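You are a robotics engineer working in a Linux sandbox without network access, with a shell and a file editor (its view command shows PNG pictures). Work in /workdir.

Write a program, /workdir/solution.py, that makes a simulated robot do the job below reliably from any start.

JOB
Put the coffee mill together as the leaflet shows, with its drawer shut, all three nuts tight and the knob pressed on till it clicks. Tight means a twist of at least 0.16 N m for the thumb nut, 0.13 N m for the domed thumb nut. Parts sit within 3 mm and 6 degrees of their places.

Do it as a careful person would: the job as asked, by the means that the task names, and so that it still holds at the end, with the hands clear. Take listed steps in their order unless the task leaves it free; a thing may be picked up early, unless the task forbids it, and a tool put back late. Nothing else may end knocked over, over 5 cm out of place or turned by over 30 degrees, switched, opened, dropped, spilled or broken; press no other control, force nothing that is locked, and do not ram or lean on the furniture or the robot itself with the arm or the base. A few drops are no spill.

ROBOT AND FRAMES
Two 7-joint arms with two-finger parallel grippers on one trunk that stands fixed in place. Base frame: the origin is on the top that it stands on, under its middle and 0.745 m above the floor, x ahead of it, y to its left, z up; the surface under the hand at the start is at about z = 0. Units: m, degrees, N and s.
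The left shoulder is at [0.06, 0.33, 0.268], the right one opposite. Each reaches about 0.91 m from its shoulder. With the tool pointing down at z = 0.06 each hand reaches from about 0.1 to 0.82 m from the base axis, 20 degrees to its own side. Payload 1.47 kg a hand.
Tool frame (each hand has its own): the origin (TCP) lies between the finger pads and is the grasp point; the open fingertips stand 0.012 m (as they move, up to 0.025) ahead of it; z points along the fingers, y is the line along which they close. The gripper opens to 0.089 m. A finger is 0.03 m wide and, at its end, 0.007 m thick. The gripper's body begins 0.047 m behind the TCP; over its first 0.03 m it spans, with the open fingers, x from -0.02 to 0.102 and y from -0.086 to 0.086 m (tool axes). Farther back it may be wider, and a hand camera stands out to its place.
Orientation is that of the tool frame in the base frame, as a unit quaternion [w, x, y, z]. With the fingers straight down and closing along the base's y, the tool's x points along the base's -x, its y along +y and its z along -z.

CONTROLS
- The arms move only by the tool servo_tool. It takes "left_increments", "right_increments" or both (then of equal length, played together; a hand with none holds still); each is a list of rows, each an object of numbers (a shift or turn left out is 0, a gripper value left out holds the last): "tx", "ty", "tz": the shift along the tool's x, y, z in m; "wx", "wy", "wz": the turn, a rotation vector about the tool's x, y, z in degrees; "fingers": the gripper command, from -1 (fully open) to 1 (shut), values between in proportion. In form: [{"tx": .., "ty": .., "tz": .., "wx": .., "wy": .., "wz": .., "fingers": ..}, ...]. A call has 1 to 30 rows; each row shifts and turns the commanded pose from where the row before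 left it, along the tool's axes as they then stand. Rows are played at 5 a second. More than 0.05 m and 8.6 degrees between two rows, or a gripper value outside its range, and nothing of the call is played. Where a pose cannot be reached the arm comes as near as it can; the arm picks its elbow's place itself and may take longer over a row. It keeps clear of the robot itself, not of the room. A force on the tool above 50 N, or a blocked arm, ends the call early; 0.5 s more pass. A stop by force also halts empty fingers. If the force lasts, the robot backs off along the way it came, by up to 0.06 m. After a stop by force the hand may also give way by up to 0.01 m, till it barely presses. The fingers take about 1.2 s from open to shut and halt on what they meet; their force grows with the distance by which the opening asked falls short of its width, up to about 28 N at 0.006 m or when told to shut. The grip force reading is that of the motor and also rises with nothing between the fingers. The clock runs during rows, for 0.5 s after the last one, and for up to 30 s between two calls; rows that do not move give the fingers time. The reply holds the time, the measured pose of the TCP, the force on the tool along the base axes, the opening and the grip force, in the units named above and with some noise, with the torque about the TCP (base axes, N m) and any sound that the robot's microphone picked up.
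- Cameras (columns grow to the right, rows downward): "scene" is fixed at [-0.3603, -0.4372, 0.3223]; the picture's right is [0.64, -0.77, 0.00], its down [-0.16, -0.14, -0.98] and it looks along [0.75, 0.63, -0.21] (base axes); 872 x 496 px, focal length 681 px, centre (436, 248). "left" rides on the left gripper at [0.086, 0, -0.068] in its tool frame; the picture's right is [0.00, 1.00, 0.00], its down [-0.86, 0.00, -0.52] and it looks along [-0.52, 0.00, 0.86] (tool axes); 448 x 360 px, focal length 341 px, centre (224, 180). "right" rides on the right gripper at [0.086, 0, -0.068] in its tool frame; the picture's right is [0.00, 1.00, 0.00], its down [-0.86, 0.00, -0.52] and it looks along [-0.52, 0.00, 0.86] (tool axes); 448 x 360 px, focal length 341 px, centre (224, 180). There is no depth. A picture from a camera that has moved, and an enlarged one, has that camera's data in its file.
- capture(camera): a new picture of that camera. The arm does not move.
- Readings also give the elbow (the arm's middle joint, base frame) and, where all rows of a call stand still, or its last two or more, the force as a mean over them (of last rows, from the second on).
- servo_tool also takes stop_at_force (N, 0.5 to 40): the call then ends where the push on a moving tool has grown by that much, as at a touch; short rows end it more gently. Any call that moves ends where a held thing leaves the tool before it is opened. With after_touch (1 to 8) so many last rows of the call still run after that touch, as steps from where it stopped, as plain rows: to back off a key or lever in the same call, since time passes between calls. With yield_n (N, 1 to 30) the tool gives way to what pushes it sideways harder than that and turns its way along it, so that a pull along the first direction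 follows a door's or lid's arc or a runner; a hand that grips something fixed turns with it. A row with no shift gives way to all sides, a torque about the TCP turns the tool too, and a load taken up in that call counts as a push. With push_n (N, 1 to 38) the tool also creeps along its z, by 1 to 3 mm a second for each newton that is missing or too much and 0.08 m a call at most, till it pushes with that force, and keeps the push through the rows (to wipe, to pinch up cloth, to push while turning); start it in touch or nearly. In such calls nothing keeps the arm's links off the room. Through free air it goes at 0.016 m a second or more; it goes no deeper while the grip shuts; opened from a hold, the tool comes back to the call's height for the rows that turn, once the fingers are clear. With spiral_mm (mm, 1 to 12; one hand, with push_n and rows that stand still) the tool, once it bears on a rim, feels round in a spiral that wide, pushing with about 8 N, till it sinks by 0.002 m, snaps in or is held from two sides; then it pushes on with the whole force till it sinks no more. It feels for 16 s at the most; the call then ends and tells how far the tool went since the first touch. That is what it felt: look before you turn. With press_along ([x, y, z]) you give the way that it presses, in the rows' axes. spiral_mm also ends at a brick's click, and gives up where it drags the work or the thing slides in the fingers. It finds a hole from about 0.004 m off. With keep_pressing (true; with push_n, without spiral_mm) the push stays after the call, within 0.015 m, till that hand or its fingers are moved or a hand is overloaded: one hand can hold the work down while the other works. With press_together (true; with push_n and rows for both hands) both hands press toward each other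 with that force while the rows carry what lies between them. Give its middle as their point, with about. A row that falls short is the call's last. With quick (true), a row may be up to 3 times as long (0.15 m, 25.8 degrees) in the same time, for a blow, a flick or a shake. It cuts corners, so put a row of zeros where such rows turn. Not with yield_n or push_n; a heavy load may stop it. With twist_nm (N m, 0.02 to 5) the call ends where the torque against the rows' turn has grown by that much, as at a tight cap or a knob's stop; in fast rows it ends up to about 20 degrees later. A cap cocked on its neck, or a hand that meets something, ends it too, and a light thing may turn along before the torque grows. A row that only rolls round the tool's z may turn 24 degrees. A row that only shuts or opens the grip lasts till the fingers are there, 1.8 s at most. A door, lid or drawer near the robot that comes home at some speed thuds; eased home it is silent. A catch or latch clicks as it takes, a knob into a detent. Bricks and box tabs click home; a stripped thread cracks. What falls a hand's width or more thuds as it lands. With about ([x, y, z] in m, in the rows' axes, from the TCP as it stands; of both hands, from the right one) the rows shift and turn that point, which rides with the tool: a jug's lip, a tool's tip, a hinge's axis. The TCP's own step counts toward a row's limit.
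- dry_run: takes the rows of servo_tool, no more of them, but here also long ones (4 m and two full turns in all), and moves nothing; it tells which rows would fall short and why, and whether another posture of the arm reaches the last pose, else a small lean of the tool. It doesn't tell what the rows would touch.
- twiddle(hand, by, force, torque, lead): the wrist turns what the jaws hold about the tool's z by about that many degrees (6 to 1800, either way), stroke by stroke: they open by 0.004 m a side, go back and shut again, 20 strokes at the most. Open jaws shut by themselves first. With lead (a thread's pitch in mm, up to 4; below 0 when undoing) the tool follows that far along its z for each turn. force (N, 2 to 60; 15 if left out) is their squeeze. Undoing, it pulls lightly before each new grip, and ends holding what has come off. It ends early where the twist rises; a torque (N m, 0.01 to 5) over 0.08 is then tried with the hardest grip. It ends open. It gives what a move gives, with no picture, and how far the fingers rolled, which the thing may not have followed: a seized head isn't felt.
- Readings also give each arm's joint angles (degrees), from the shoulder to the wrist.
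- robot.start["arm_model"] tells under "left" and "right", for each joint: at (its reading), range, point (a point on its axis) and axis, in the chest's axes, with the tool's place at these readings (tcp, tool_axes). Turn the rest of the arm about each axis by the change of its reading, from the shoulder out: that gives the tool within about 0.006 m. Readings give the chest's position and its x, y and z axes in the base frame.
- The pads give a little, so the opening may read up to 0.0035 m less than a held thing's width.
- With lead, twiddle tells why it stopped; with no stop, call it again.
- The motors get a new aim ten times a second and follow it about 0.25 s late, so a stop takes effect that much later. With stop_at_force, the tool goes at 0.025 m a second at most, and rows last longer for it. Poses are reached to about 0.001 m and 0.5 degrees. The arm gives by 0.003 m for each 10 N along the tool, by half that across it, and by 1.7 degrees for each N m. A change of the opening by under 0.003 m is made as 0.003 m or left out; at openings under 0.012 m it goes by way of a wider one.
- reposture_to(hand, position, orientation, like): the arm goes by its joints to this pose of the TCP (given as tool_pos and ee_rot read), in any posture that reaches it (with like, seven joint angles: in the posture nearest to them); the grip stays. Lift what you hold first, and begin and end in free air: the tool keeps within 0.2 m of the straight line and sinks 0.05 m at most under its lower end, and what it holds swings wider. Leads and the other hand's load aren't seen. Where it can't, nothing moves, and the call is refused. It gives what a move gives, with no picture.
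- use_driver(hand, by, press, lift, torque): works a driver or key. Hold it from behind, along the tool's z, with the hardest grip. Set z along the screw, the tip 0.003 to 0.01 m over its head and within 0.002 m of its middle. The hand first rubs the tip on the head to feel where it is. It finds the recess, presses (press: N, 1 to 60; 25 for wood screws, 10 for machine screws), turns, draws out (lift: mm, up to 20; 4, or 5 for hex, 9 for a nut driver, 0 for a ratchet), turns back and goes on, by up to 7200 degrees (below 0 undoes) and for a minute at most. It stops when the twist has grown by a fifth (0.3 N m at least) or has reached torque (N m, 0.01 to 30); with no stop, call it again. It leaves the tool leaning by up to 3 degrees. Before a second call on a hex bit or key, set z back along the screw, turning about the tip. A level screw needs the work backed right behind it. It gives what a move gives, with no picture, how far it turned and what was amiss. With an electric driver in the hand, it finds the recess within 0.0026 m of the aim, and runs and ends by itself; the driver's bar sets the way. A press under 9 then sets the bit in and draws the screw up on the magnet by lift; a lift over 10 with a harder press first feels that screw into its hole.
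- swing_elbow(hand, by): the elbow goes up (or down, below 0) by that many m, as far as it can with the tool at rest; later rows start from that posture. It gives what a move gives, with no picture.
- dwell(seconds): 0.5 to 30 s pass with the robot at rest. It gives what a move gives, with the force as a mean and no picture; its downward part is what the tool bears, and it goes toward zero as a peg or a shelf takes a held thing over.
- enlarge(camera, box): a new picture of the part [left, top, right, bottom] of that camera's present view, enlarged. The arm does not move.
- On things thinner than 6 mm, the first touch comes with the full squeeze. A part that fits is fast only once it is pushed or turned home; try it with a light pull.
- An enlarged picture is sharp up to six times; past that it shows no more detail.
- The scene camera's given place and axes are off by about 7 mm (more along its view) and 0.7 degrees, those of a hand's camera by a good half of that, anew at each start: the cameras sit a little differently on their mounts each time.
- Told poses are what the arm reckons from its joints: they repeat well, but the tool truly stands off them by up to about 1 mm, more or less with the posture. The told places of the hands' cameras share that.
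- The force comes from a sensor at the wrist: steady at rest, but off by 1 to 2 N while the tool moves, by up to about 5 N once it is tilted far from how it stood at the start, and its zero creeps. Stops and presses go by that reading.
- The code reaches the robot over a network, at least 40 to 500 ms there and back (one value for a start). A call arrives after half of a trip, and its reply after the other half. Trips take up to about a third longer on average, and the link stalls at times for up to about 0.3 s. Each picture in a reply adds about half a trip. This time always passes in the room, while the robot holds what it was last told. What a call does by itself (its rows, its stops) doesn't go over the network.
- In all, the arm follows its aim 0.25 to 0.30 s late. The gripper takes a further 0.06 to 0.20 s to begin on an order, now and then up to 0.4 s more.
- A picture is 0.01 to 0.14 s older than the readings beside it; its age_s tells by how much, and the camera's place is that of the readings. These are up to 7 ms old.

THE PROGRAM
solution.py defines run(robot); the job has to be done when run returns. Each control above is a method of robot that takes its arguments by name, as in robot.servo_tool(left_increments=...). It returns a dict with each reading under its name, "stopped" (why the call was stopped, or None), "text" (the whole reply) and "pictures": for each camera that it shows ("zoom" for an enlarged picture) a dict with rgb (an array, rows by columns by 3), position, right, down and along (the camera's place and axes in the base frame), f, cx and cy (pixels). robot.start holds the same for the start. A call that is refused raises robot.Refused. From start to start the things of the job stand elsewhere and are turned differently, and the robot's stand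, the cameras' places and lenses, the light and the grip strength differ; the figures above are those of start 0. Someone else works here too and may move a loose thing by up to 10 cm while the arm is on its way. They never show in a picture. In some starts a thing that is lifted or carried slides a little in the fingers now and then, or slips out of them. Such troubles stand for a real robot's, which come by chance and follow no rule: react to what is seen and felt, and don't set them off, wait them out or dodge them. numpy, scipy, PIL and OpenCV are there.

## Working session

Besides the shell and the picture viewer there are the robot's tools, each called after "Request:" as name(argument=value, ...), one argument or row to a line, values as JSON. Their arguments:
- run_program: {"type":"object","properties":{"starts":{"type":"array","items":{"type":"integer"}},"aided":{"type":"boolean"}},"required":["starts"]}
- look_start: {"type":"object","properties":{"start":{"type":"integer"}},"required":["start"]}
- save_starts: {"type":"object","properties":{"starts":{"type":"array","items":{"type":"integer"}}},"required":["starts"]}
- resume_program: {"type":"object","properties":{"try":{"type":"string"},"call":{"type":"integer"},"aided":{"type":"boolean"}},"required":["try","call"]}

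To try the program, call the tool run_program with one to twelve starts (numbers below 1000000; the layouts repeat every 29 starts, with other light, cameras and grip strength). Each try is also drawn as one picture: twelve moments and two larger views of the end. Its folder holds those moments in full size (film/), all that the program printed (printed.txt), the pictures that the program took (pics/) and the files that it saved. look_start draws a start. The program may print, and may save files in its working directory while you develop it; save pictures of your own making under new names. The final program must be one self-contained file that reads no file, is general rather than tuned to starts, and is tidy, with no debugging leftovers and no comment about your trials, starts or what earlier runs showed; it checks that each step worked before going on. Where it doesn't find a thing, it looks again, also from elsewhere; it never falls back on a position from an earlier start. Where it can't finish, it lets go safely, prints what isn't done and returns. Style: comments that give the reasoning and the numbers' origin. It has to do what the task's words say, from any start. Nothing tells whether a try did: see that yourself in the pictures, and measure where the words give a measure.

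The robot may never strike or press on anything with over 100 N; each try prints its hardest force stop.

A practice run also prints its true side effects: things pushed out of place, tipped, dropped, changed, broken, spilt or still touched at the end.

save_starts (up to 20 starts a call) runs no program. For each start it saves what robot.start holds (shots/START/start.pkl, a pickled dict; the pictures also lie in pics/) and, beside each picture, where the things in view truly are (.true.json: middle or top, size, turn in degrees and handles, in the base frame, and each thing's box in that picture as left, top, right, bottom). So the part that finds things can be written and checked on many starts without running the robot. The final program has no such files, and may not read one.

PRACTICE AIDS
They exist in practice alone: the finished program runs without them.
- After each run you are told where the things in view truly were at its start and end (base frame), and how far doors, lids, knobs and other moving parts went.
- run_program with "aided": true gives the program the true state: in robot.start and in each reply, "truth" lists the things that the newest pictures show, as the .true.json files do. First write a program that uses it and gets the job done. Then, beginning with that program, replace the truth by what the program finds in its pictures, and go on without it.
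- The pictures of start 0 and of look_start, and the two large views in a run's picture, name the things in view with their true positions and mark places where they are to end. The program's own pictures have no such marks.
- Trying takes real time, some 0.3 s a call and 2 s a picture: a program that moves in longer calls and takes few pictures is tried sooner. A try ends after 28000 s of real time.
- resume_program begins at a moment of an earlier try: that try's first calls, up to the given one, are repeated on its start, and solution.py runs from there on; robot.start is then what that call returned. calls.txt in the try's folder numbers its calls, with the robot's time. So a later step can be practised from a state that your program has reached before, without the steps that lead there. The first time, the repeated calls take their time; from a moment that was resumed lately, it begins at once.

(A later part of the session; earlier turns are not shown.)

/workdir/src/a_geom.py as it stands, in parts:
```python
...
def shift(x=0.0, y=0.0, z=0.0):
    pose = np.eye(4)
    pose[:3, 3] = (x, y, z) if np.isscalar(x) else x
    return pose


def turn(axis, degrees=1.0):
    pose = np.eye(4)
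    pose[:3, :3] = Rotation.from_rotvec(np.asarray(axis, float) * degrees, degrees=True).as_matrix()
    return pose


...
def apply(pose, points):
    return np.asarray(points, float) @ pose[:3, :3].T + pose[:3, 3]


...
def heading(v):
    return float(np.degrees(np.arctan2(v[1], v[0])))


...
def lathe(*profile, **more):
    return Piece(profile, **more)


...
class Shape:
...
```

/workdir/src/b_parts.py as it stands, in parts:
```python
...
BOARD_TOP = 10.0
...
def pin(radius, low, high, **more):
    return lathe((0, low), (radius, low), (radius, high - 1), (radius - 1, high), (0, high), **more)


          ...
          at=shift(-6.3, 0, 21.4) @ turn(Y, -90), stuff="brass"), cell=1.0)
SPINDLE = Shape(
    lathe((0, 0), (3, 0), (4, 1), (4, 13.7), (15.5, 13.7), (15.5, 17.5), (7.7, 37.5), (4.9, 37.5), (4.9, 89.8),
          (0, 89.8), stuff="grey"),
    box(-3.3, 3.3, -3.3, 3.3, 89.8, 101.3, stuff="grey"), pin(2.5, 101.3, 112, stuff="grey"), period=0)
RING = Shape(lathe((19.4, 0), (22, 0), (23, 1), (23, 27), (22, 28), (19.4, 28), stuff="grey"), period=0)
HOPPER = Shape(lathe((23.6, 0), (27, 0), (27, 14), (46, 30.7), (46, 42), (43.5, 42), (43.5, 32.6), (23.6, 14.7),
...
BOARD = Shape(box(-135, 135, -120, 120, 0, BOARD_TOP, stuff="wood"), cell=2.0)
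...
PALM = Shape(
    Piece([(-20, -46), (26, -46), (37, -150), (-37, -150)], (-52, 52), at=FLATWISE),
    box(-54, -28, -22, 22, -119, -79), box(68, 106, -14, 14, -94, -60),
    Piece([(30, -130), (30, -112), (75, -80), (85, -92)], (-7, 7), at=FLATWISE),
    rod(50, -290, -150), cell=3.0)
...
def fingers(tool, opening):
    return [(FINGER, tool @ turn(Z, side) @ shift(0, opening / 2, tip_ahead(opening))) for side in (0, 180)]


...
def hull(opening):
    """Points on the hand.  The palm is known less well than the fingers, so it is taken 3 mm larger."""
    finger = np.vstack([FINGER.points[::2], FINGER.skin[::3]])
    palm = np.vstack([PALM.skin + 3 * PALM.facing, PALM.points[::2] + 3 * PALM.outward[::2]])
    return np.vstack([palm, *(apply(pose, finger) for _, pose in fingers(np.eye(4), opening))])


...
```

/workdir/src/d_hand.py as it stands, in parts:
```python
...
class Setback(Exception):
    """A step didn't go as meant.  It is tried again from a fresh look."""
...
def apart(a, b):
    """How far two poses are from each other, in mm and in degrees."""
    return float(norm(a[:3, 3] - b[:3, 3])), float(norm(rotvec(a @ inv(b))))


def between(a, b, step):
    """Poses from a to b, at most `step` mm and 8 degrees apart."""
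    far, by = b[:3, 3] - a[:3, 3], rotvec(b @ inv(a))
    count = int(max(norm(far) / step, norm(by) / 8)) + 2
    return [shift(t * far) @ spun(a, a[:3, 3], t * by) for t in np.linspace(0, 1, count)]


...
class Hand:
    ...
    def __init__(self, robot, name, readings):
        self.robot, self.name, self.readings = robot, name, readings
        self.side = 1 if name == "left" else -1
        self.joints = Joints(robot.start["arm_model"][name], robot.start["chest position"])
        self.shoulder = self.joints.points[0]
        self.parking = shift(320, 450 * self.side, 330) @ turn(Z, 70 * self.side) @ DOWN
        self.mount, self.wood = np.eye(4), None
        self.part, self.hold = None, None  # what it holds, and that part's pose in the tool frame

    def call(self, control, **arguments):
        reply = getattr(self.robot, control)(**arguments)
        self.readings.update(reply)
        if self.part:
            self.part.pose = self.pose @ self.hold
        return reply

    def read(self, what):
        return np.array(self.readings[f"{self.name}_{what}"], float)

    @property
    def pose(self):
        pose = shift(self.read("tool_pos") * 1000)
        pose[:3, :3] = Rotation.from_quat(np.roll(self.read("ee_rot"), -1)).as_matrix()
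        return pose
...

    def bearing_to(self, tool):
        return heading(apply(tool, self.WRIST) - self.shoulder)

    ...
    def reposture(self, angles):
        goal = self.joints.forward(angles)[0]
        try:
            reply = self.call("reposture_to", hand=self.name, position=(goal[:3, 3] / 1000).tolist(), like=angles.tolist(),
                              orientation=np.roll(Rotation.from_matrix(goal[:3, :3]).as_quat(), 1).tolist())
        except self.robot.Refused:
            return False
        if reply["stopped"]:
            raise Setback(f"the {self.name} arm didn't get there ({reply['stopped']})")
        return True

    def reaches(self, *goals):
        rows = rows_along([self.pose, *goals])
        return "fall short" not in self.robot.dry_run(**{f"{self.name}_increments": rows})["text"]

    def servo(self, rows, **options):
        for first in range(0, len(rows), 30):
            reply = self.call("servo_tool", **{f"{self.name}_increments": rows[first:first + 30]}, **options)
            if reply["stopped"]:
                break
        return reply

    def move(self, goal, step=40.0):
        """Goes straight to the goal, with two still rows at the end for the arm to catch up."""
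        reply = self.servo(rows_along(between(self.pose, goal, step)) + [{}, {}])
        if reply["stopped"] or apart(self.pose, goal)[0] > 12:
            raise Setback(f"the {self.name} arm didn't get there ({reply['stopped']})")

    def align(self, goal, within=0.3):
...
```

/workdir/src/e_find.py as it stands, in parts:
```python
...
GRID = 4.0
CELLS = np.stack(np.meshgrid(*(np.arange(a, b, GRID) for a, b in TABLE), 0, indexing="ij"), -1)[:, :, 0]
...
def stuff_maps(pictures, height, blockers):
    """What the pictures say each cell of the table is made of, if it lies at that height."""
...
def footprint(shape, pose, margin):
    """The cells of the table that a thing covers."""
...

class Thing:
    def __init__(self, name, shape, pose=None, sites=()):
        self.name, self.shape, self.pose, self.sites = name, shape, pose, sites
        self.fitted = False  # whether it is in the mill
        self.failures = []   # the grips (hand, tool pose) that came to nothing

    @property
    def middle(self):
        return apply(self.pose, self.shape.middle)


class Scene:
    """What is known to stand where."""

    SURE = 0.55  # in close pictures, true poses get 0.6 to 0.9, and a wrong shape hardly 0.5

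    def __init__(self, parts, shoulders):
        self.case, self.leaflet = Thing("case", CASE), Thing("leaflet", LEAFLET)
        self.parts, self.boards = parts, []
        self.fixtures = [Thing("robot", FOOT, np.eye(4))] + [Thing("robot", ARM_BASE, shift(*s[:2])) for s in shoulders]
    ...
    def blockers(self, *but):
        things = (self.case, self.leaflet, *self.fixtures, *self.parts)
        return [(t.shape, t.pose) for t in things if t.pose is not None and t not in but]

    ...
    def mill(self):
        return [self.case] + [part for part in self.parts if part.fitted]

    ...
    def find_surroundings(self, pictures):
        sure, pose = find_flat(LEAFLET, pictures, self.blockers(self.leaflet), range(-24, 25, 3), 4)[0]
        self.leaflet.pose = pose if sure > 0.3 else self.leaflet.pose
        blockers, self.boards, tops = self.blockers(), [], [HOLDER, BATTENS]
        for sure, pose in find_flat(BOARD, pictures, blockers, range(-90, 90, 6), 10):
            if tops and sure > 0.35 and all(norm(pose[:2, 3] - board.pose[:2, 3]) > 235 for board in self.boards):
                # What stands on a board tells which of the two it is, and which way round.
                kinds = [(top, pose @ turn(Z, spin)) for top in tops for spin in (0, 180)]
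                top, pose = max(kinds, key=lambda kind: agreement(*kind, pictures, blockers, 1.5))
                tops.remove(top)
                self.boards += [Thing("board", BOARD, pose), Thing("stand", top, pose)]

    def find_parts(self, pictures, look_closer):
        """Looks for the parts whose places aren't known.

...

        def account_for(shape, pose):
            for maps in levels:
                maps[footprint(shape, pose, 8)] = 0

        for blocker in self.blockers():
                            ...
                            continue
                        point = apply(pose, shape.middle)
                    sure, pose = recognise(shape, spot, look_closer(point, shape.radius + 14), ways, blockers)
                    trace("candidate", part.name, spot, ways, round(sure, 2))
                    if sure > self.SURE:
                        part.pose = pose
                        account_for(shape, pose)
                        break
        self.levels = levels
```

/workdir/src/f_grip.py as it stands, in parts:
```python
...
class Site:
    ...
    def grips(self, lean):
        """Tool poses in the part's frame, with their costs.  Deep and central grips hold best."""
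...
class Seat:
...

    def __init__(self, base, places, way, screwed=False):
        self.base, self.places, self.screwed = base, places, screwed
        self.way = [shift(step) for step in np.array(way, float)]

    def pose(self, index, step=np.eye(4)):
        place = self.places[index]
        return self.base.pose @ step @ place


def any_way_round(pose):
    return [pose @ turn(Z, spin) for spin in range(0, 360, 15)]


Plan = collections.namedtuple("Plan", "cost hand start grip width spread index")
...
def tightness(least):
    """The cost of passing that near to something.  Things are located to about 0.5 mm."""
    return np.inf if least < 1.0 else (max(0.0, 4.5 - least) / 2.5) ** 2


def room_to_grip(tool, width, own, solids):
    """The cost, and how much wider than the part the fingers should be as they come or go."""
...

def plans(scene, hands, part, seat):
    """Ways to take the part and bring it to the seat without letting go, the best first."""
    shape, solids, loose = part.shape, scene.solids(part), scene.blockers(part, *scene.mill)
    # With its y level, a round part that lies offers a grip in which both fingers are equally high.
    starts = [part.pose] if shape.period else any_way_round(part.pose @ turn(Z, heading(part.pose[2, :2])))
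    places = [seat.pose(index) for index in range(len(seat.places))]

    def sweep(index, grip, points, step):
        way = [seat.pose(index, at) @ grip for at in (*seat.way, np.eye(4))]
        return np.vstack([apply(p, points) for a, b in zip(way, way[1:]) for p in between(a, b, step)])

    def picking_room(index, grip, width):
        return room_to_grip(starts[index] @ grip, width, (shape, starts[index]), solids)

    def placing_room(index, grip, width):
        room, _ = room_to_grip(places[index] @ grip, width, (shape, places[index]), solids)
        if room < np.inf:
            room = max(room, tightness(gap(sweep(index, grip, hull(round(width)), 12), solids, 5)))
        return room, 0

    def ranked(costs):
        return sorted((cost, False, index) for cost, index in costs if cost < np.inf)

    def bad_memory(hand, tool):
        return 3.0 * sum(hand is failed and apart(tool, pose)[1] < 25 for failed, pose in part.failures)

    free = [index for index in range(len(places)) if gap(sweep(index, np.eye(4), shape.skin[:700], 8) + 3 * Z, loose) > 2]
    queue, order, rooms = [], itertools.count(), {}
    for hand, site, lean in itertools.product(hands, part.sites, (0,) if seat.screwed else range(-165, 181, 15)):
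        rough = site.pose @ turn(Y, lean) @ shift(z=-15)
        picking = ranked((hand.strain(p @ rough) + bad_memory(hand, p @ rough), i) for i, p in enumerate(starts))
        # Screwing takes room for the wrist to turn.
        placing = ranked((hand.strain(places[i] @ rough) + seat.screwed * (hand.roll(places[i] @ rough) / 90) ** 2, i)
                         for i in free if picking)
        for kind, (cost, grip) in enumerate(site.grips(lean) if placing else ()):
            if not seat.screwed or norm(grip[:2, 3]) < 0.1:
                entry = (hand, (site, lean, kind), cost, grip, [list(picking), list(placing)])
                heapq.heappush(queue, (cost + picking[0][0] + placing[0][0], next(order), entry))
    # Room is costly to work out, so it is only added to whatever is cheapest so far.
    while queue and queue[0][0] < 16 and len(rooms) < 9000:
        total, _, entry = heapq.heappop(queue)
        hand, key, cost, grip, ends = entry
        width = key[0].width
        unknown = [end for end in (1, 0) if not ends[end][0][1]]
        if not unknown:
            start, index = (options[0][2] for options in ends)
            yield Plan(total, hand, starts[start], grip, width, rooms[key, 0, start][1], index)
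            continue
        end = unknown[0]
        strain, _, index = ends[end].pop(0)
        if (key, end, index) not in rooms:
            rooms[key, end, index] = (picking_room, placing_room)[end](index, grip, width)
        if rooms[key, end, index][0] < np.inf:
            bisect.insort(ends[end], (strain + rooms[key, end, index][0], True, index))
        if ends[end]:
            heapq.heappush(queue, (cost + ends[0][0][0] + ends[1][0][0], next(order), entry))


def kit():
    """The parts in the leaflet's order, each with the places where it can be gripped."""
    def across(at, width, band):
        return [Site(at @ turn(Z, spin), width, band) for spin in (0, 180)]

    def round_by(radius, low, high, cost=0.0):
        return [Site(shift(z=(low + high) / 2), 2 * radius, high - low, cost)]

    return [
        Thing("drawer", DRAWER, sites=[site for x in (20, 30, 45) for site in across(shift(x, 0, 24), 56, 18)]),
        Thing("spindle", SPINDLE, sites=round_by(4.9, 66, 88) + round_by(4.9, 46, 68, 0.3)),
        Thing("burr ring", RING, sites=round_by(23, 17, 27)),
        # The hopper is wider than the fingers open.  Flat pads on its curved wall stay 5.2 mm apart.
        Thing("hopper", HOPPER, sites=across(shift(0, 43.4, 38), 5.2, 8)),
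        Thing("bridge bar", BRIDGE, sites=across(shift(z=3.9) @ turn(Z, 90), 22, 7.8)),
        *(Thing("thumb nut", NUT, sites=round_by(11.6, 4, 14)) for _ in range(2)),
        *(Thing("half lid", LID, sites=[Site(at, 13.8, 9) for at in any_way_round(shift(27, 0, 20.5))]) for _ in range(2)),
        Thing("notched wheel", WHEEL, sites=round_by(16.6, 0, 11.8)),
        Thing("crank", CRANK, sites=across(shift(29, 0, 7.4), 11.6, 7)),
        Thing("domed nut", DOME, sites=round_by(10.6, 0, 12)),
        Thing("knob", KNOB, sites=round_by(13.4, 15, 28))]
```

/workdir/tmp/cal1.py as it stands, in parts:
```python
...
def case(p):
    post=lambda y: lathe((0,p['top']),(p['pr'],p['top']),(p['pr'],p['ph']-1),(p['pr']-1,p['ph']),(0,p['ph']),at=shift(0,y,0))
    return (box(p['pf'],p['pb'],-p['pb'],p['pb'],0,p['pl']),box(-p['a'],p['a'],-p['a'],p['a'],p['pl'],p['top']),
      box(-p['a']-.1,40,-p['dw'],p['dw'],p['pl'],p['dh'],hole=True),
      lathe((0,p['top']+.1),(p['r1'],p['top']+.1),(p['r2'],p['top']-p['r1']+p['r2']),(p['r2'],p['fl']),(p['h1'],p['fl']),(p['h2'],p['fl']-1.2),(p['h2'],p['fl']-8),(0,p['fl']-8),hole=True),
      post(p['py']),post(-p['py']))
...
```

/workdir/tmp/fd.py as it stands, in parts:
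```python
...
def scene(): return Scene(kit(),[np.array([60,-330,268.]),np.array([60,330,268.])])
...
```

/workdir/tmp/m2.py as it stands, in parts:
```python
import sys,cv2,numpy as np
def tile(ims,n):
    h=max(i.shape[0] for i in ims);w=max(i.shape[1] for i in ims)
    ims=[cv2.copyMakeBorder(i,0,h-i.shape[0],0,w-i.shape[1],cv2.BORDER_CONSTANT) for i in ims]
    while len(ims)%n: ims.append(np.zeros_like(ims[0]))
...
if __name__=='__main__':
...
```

Request:
resume_program(
  try="019_start7",
  call=164,
  aided=true,
)

```text
start 7: the program ran to its end; ended at 594 s after 153 calls; force stops 0; side effects: none; picture: runs/022_start7/film.png
truly, at the start (base frame, m): mill case middle [0.34, 0.09, 0.071], turned -90.0 degrees; grounds drawer middle [0.248, 0.364, 0.03], turned 59.0 degrees; burr spindle middle [0.493, 0.181, 0.056], turned 179.0 degrees; burr ring middle [0.366, 0.261, 0.024], turned -124.0 degrees; copper hopper middle [0.425, 0.365, 0.031], turned -90.0 degrees; bridge bar middle [0.38, -0.13, 0.022], turned -90.0 degrees; half lid middle [0.451, -0.068, 0.024], turned -90.0 degrees; half lid middle [0.533, -0.121, 0.014], turned 39.0 degrees; notched wheel middle [0.308, -0.045, 0.016], turned -90.0 degrees; mill crank middle [0.335, -0.127, 0.022], turned 78.0 degrees; thumb nut middle [0.399, -0.015, 0.017], turned -62.0 degrees; thumb nut middle [0.201, -0.135, 0.007], turned -46.0 degrees; crank knob middle [0.248, -0.275, 0.014], turned -143.0 degrees; domed thumb nut middle [0.498, -0.201, 0.01], turned 137.0 degrees; crank board middle [0.35, -0.13, 0.009], turned -90.0 degrees; mill leaflet middle [0.633, 0.223, 0.133], turned -90.0 degrees
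truly, at the end (base frame, m): mill case middle [0.34, 0.09, 0.071], turned -90.0 degrees; grounds drawer middle [0.248, 0.364, 0.03], turned 59.0 degrees; burr spindle middle [0.493, 0.181, 0.056], turned 179.0 degrees; burr ring middle [0.366, 0.261, 0.024], turned -124.0 degrees; copper hopper middle [0.349, 0.091, 0.101], turned -139.0 degrees; bridge bar middle [0.349, 0.09, 0.126], turned -90.0 degrees; half lid middle [0.533, -0.121, 0.014], turned 39.0 degrees; notched wheel middle [0.308, -0.045, 0.016], turned -90.0 degrees; mill crank middle [0.335, -0.127, 0.022], turned 78.0 degrees; thumb nut middle [0.348, 0.145, 0.137], turned -15.0 degrees; thumb nut middle [0.201, -0.135, 0.007], turned -46.0 degrees; crank knob middle [0.248, -0.275, 0.014], turned -143.0 degrees; hopper board middle [0.35, 0.31, 0.013], turned -90.0 degrees; mill leaflet middle [0.633, 0.223, 0.133], turned -90.0 degrees; crank board middle [0.35, -0.13, 0.009], turned -90.0 degrees; yellow t-shirt middle [0.443, -0.378, 0.032], its own corners (two of the hem, then the upper outer ends) [[0.364, -0.383, 0.001], [0.436, -0.375, 0.001], [0.492, -0.477, 0.001], [0.388, -0.302, 0.001]], the middle of its top edge [0.527, -0.401, 0.005], 20% lying open
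.8] 
#257 plan thumb nut left 1.2 tilts 0 0 rolls -34 3 grip [-0.   0.  28.9] 14 
#269 before pick 0.86 [-0.2 -0.9  1.6] 0.0 [v13]
#276 gripped 23.2 23.2 [0.3 0.  0.4] 
#277 in hand 0.95 [ 0.2 -0.4  0.2] [-1.   0.6 -0. ] [v14]
#278 lifted 23.2 [ 0.   0.  -0.4] 
#281 in hand 0.92 [ 1.  -0.   3.1] [ 0.4  1.5 -0. ] [v15]
#291 case 0.72 [0.8 0.  0.2] [v16]
#291 base 0.82 [-0.1  0.1 -0. ] [v17]
#292 in hand 0.92 [ 1.  -0.1  3. ] [ 0.3  1.5 -0. ] [v18]
=== saved over at call 302  t=433.9 cpu=10
#304 contact True [-0.4  0.1  9.8] [0.2 0.1 0.5] 
#306 twiddle None [-0.7 -0.   8.4] -30 35.7 [0.1 0.  0.3] ['t: 456.7', 'fingers rolled: 360.0', 'strokes: '] 
#307 [('mill case', [0.34, 0.09, 0.071], None), ('thumb nut', [0.348, 0.145, 0.142], None), ('thumb nut', [0.201, -0.135, 0.007], None)] 
#308 twiddle None [-1.1 -0.   7.1] -30 35.7 [0.1 0.3 0.3] ['t: 483.9', 'fingers rolled: 360.0', 'strokes: '] 
#309 [('mill case', [0.34, 0.09, 0.071], None), ('thumb nut', [0.348, 0.145, 0.141], None), ('thumb nut', [0.201, -0.135, 0.007], None)] 
#310 twiddle None [-0.8 -0.3  6.7] -30 35.7 [0.2 0.  0.2] ['t: 511.2', 'fingers rolled: 360.0', 'strokes: '] 
#311 [('mill case', [0.34, 0.09, 0.071], None), ('thumb nut', [0.348, 0.145, 0.14], None), ('thumb nut', [0.201, -0.135, 0.007], None)] 
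#312 twiddle None [-0.9 -0.7  5.6] -30 35.7 [0.3 0.3 0.1] ['t: 538.4', 'fingers rolled: 360.0', 'strokes: '] 
#313 [('mill case', [0.34, 0.09, 0.071], None), ('thumb nut', [0.348, 0.145, 0.139], None), ('thumb nut', [0.201, -0.135, 0.007], None)] 
#314 twiddle None [-0.8 -0.3  4.7] -30 35.7 [0.2 0.3 0.2] ['t: 566.1', 'fingers rolled: 360.0', 'strokes: '] 
#315 [('mill case', [0.34, 0.09, 0.071], None), ('thumb nut', [0.348, 0.145, 0.138], None), ('thumb nut', [0.201, -0.135, 0.007], None)] 
#316 twiddle None [-0.8 -0.6  3.4] -30 35.7 [0.3 0.  0.2] ['t: 593.6', 'fingers rolled: 360.0', 'strokes: '] 
#317 [('mill case', [0.34, 0.09, 0.071], None), ('thumb nut', [0.348, 0.145, 0.137], None), ('thumb nut', [0.201, -0.135, 0.007], None)] 
dict_keys(['stopped', 'text', 't', 'left_tool_pos', 'left_ee_rot', 'left_wrist_force', 'left_mean force', 'left_wrist_torque', 'left_gripper_width', 'left_gripper_force', 'left_joint angles', 'left_elbow', 'right_tool_pos', 'right_ee_rot', 'right_wrist_force', 'right_mean force', 'right_wrist_torque', 'right_gripper_width', 'right_gripper_force', 'right_joint angles', 'right_elbow', 'chest position', 'chest axes', 'fingers rolled', 'strokes', 'truth', 'pictures'])
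```

```bash
cd /workdir && head -24 runs/022_start7/printed.txt && grep -E '^#(306|316) ' runs/022_start7/log.txt | cut -c1-1200; python3 tmp/m2.py 3 1 runs/022_start7/v14.jpg runs/022_start7/v15.jpg runs/022_start7/v18.jpg $(ls runs/022_start7/pics/*zoom.png | tail -7 | sed -n '1p;2p;7p')
```

```text
#164 plan hopper left 0.7 tilts 0 0 rolls -94 -96 grip [-0.  43.4 57.6] 14 
#173 before pick 0.83 [ 0.1 -0.8  0.7] 0.0 [v1]
#181 gripped 5.5 5.2 [ 0.1  0.2 -0.2] 
#182 in hand 0.79 [ 0.2 -0.2 -0.2] [ 0.1 -0.  -0. ] [v2]
#183 lifted 5.5 [ 0.2 -0.1 -1.6] 
#186 in hand 0.8 [ 0.1 -0.2 -0.8] [-0.   0.2  0.1] [v3]
#196 case 0.73 [-0.4 -0.3  0.5] [v4]
#196 base 0.73 [0.1 0.1 0. ] [v5]
#197 in hand 0.81 [-0.2  0.1  0.6] [-0.4  0.  -0.1] [v6]
#212 fed [0. 0. 0.] 0.2 [ 0.2 -0.1  0.3] [ 1.1 -0.2  0.2] 
#214 plan bridge bar left 0.2 tilts 1 0 rolls -35 -50 grip [-0.  -0.  22.3] 14 
#226 before pick 0.78 [-0.3 -0.7  1.3] 2.7 [v7]
#231 gripped 22.1 22 [0.1 0.6 0.1] 
#232 in hand 0.78 [-0.1 -0.4  0.1] [-0.9 -0.4 -0. ] [v8]
#233 lifted 22.1 [ 0.3  0.  -1.7] 
#236 in hand 0.82 [ 0.1 -0.3  0.6] [-1.1 -0.5  0.2] [v9]
#246 case 0.83 [-0.1 -0.1 -0.2] [v10]
#246 base 0.81 [-0.   0.1  0.1] [v11]
#247 in hand 0.83 [-0.4 -0.5  0.5] [-1.3 -0.6 -0.2] [v12]
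#255 fed [-0.  0. -0.] 0.5 [ 0.   0.  -1.3] [ 0.5 -0.5  0.8] 
#257 plan thumb nut left 1.2 tilts 0 0 rolls -34 3 grip [-0.   0.  28.9] 14 
#269 before pick 0.86 [-0.2 -0.9  1.6] 0.0 [v13]
#276 gripped 23.2 23.2 [0.3 0.  0.4] 
#277 in hand 0.95 [ 0.2 -0.4  0.2] [-1.   0.6 -0. ] [v14]
#306 twiddle {'hand': 'left', 'by': 360, 'lead': 1.0, 'torque': 0.2} stopped=None | t: 456.7 | left_tool_pos: [0.3482, 0.1452, 0.168] | left_ee_rot: [0.0, 0.26, 0.966, 0.003] | left_wrist_force: [0.1, 0.0, 0.3] | left_mean force: [0.06, -0.13, 0.26] | left_wrist_torque: [0.0, 0.04, 0.01] | left_gripper_width: 0.0357 | left_gripper_force: 0.1 | left_joint angles: [75.3, -26.6, -40.7, 146.9, -21.0, 56.0, -160.2] | left_elbow: [0.069, 0.4307, 0.548] | right_tool_pos: [0.3205, -0.45, 0.33] | right_ee_rot: [-0.001, 0.573, 0.82, 0.0] | right_wrist_force: [0.1, 0.4, -0.1] | right_mean force: [0.14, 0.35, -0.16] | right_wrist_torque: [-0.05, 0.03, 0.0] | right_gripper_width: 0.0883 | right_gripper_force: 0.0 | right_joint angles: [-23.8, -37.6, -0.6, 133.0, -0.4, 84.7, -134.4] | right_elbow: [-0.0661, -0.275, 0.5323] | chest position: [-0.0001, 0.0001, 0.268] | chest axes: [[1.0, 0.0, 0.0], [0.0, 1.0, 0.0], [0.0, 0.0, 1.0]] | fingers rolled: 360.0 | strokes: 3
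#316 twiddle {'hand': 'left', 'by': 360, 'lead': 1.0, 'torque': 0.2} stopped=None | t: 593.6 | left_tool_pos: [0.3481, 0.1446, 0.163] | left_ee_rot: [-0.007, 0.263, 0.965, 0.019] | left_wrist_force: [0.3, 0.0, 0.2] | left_mean force: [0.29, 0.04, 0.08] | left_wrist_torque: [0.02, 0.07, 0.01] | left_gripper_width: 0.0357 | left_gripper_force: 0.1 | left_joint angles: [75.5, -24.3, -40.2, 146.1, -20.6, 56.5, -160.3] | left_elbow: [0.0719, 0.42, 0.5519] | right_tool_pos: [0.3205, -0.45, 0.33] | right_ee_rot: [-0.001, 0.573, 0.82, 0.0] | right_wrist_force: [0.2, 0.8, -0.1] | right_mean force: [0.2, 0.69, -0.11] | right_wrist_torque: [-0.12, 0.05, 0.0] | right_gripper_width: 0.0883 | right_gripper_force: 0.0 | right_joint angles: [-23.7, -37.6, -0.7, 133.0, -0.4, 84.7, -134.3] | right_elbow: [-0.0662, -0.2759, 0.5321] | chest position: [-0.0001, 0.0001, 0.268] | chest axes: [[1.0, 0.0, 0.0], [0.0, 1.0, 0.0], [0.0, 0.0, 1.0]] | fingers rolled: 360.0 | strokes: 3
```

View /workdir/tmp/m.png

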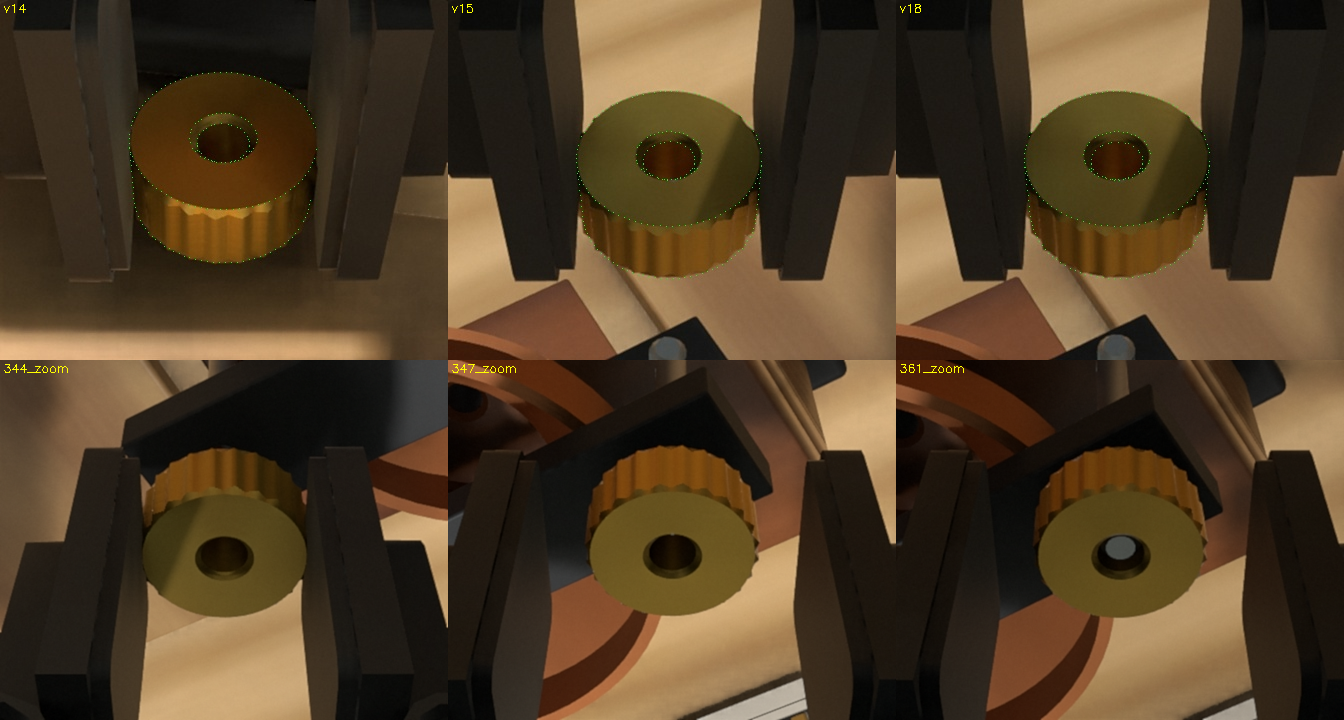

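```bash
cd /workdir
cp -r src tmp/src_ctx5a && python3 - <<'E'
# ---------------- parts
s=open('src/b_parts.py').read()
s=s.replace('''SPINDLE = Shape(
    lathe((0, 0), (3, 0), (4, 1), (4, 13.7), (15.5, 13.7), (15.5, 17.5), (7.7, 37.5), (4.9, 37.5), (4.9, 89.8),
          (0, 89.8), stuff="grey"),
    box(-3.3, 3.3, -3.3, 3.3, 89.8, 101.3, stuff="grey"), pin(2.5, 101.3, 112, stuff="grey"), period=0)
''','''SQUARE = Shape(box(-3.3, 3.3, -3.3, 3.3, 89.8, 101.3, stuff="grey"), pin(2.5, 101.3, 112, stuff="grey"), cell=0.25)
SPINDLE = Shape(
    lathe((0, 0), (3, 0), (4, 1), (4, 13.7), (15.5, 13.7), (15.5, 17.5), (7.7, 37.5), (4.9, 37.5), (4.9, 89.8),
          (0, 89.8), stuff="grey"), *SQUARE.pieces, period=0)
''')
open('src/b_parts.py','w').write(s)

# ---------------- hand
s=open('src/d_hand.py').read()
s=s.replace('''        self.part, self.hold = None, None  # what it holds, and that part's pose in the tool frame
''','''        self.part, self.hold = None, None  # what it holds, and that part's pose in the tool frame
        self.gripped = 0.0                 # the opening at which it took that part
        self.last_seen = (0.0, None)       # the belief and the pose that its camera last gave for it
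''')
s=s.replace('''            self.part.pose = self.pose @ self.hold
        return reply
''','''            self.part.pose = self.pose @ self.hold
            if self.opening < 0.5 * self.gripped:
                self.lose_grip()
        return reply

    def lose_grip(self):
        part, self.part = self.part, None
        part.lose()
        raise Setback(f"the {part.name} slipped out of the fingers")
''')
s=s.replace('''    def bearing_to(self, tool):''','''    def solids(self):
        return [(PALM, self.pose), *fingers(self.pose, self.opening)]

    def bearing_to(self, tool):''')
s=s.replace('''            if reply["stopped"]:
                break
        return reply
''','''            if reply["stopped"]:
                break
        return reply

    def wait(self, seconds):
        return self.servo([{}] * round(5 * seconds))
''')
s=s.replace('''        if reply["stopped"] or apart(self.pose, goal)[0] > 12:
''','''        if reply["stopped"] or apart(self.pose, goal)[0] > 12:
            self.wait(1.0)  # if the stop was for a slip, the fingers shut meanwhile
''')
s=s.replace('''        if reply["stopped"]:
            raise Setback(f"the {self.name} arm didn't get there ({reply['stopped']})")
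        return True''','''        if reply["stopped"]:
            self.wait(1.0)
            raise Setback(f"the {self.name} arm didn't get there ({reply['stopped']})")
        return True''')
open('src/d_hand.py','w').write(s)

# ---------------- scene
s=open('src/e_find.py').read()
a=s.index("class Thing:"); b=s.index("class Scene:")
s=s[:a]+'''class Thing:
    def __init__(self, name, shape, pose=None, sites=()):
        self.name, self.shape, self.pose, self.sites = name, shape, pose, sites
        self.due = None      # its place in the mill's frame, once it is on the mill
        self.missed_at = None
        self.failures = []   # the tool poses (with their hands) at which taking or fitting it failed

    @property
    def middle(self):
        return apply(self.pose, self.shape.middle)

    def lose(self):
        self.missed_at, self.pose, self.due = self.middle, None, None


'''+s[b:]
s=s.replace("[part for part in self.parts if part.fitted]","[part for part in self.parts if part.due is not None]")
s=s.replace("""        self.levels = levels
""","""
    def free_spots(self, part, keep_off):
        \"\"\"Level places on bare wood with room for the part and a hand, the nearest first.\"\"\"
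        def covered(solids, margin):
            return np.any([footprint(*solid, margin) for solid in solids] or [~self.bare & self.bare], axis=0)

        on_board = covered([(t.shape, t.pose) for t in self.boards], 6)
        level = ndimage.binary_erosion(on_board, iterations=3) | ~on_board
        big = [solid for solid in self.blockers(part) if solid[0].radius > 90] + keep_off
        small = [solid for solid in self.solids(part) if solid[0] is not BOARD]
        room = GRID * ndimage.distance_transform_edt(np.pad(self.bare & level & ~covered(small, 8) & ~covered(big, 50), 1))
        lack = np.maximum(part.shape.radius + 40 - room[1:-1, 1:-1], 0)
        cost = np.where(lack < 35, lack / 10, np.inf) + norm(CELLS - part.middle, axis=-1) / 200
        cost += norm(CELLS - self.case.pose[:3, 3], axis=-1) / 200
        found = []
        while len(found) < 3 and cost.min() < np.inf:
            cell = np.unravel_index(cost.argmin(), cost.shape)
            found.append(CELLS[cell] + on_board[cell] * BOARD_TOP * Z)
            cost[norm(CELLS - CELLS[cell], axis=-1) < 110] = np.inf
        return found
""")
s=s.replace("""                self.boards += [Thing("board", BOARD, pose), Thing("stand", top, pose)]
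""","""                self.boards += [Thing("board", BOARD, pose), Thing("stand", top, pose)]
        # Cloth, the room beyond the table and whatever wasn't seen don't look like wood.
        self.bare = cv2.blur(stuff_maps(pictures, 5, blockers)[..., STUFFS.index("wood")], (3, 3)) > 0.4
""")
s=s.replace("""                        account_for(shape, pose)
                        break
""","""                        account_for(shape, pose)
                        self.bare |= footprint(shape, pose, 10)
                        break
""")
open('src/e_find.py','w').write(s)

# ---------------- planner
s=open('src/f_grip.py').read()
s=s.replace('''    def __init__(self, base, places, way, screwed=False):
        self.base, self.places, self.screwed = base, places, screwed
''','''    def __init__(self, base, places, way, rest=0.0):
        """`rest` is how far above its place the part comes to rest, if it must then be screwed or pressed."""
        self.base, self.places, self.rest = base, places, rest
''')
s=s.replace('''        place = self.places[index]
        return self.base.pose @ step @ place
''','''        return self.base.pose @ step @ shift(z=self.rest) @ self.places[index]

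    def sweep(self, index, points, step):
        """Where points (in the part's frame) pass on the way in."""
        way = [self.pose(index, at) for at in (*self.way, np.eye(4))]
        return np.vstack([apply(p, points) for a, b in zip(way, way[1:]) for p in between(a, b, step)])
''')
a=s.index("def plans("); b=s.index("def kit(")
s=s[:a]+'''def plans(scene, hands, part, seat):
    """Ways to take the part and bring it to the seat without letting go, the best first."""
    shape, solids, loose = part.shape, scene.solids(part), scene.blockers(part, *scene.mill)
    # With its y level, a round part that lies offers a grip in which both fingers are equally high.
    starts = [part.pose] if shape.period else any_way_round(part.pose @ turn(Z, heading(part.pose[2, :2])))
    places = [seat.pose(index) for index in range(len(seat.places))]
    free = [i for i in range(len(places)) if gap(seat.sweep(i, shape.skin[:700], 8) + 4 * Z, loose) > 2]

    def picking_room(index, grip, width):
        return room_to_grip(starts[index] @ grip, width, (shape, starts[index]), solids)

    def placing_room(index, grip, width):
        room, _ = room_to_grip(places[index] @ grip, width, (shape, places[index]), solids)
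        if room < np.inf:
            room = max(room, tightness(gap(seat.sweep(index, apply(grip, hull(round(width))), 12), solids, 5)))
        return room, 0

    def ranked(hand, grip, poses, indices):
        """Each option as (cost, whether room is counted in, index).  What has failed before is shunned."""
        def cost(tool):
            near = [apart(tool, pose) for failed, pose in part.failures if failed is hand]
            return hand.strain(tool) + 2.0 * sum(far < 40 and turned < 25 for far, turned in near)

        return sorted(option for i in indices if (option := (cost(poses[i] @ grip), False, i))[0] < np.inf)

    def offers():
        for hand in hands:
            if hand.part is part:
                grip = inv(hand.hold)
                yield hand, "held", 0.0, grip, hand.gripped, [(0.0, True, 0)], ranked(hand, grip, places, free)
                return
        for hand, site, lean in itertools.product(hands, part.sites, range(-165, 181, 15)):
            rough = site.pose @ turn(Y, lean) @ shift(z=-15)
            picking = ranked(hand, rough, starts, range(len(starts)))
            placing = picking and ranked(hand, rough, places, free)
            for kind, (cost, grip) in enumerate(site.grips(lean) if placing else ()):
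                yield hand, (site, lean, kind), cost, grip, site.width, list(picking), list(placing)

    queue, order, rooms = [], itertools.count(), {("held", 0, 0): (0, 0)}

    def enqueue(offer):
        if offer[-1] and offer[-2]:
            heapq.heappush(queue, (offer[2] + offer[-1][0][0] + offer[-2][0][0], next(order), offer))

    for offer in offers():
        enqueue(offer)
    # Room is costly to work out, so it is only added to whatever is cheapest so far.
    while queue and queue[0][0] < 16 and len(rooms) < 9000:
        total, _, offer = heapq.heappop(queue)
        hand, key, _, grip, width, *ends = offer
        (_, picked, start), (_, placed, index) = (options[0] for options in ends)
        if picked and placed:
            yield Plan(total, hand, starts[start], grip, width, rooms[key, 0, start][1], index)
            ends[1].pop(0)
        else:
            end = int(not placed)
            strain, _, index = ends[end].pop(0)
            if (key, end, index) not in rooms:
                rooms[key, end, index] = (picking_room, placing_room)[end](index, grip, width)
            if rooms[key, end, index][0] < np.inf:
                bisect.insort(ends[end], (strain + rooms[key, end, index][0], True, index))
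        enqueue(offer)


'''+s[b:]
open('src/f_grip.py','w').write(s)
E
grep -n "def \|^class " src/g_work.py
```

```text
4:class Bench:
5:    def __init__(self, robot):
10:    def other(self, hand):
13:    def hand_for(self, point):
19:    def routes(self, hand, goal):
36:    def travel(self, hand, goal):
43:        def free(pose):
70:    def park(self, hand):
76:    def view(self, hand, target, distance, bearing, pitch, unlike=(), blockers=()):
89:        def hidden(eye):
101:    def look_closer(self, point, radius, hand=None, blockers=None):
111:    def look_sideways(self, hand, shots):
130:    def survey(self, distance=340, pitch=75, rows=(230, 450)):
143:    def get_bearings(self):
176:    def measure(self, part, pictures, slack=None):
187:    def choose(self, part, seat):
197:    def pick(self, part, plan):
234:    def in_hand(self, hand, near=None):
245:    def check_hold(self, hand):
253:    def measure_mill(self, hand, base, focus, radius):
267:    def hover(self, hand, seat, index):
275:    def feed(self, hand, start, end, force, short=1.8):
293:    def lower(self, hand, seat, index):
294:        def tool(step):
302:    def let_go(self, hand, width):
```

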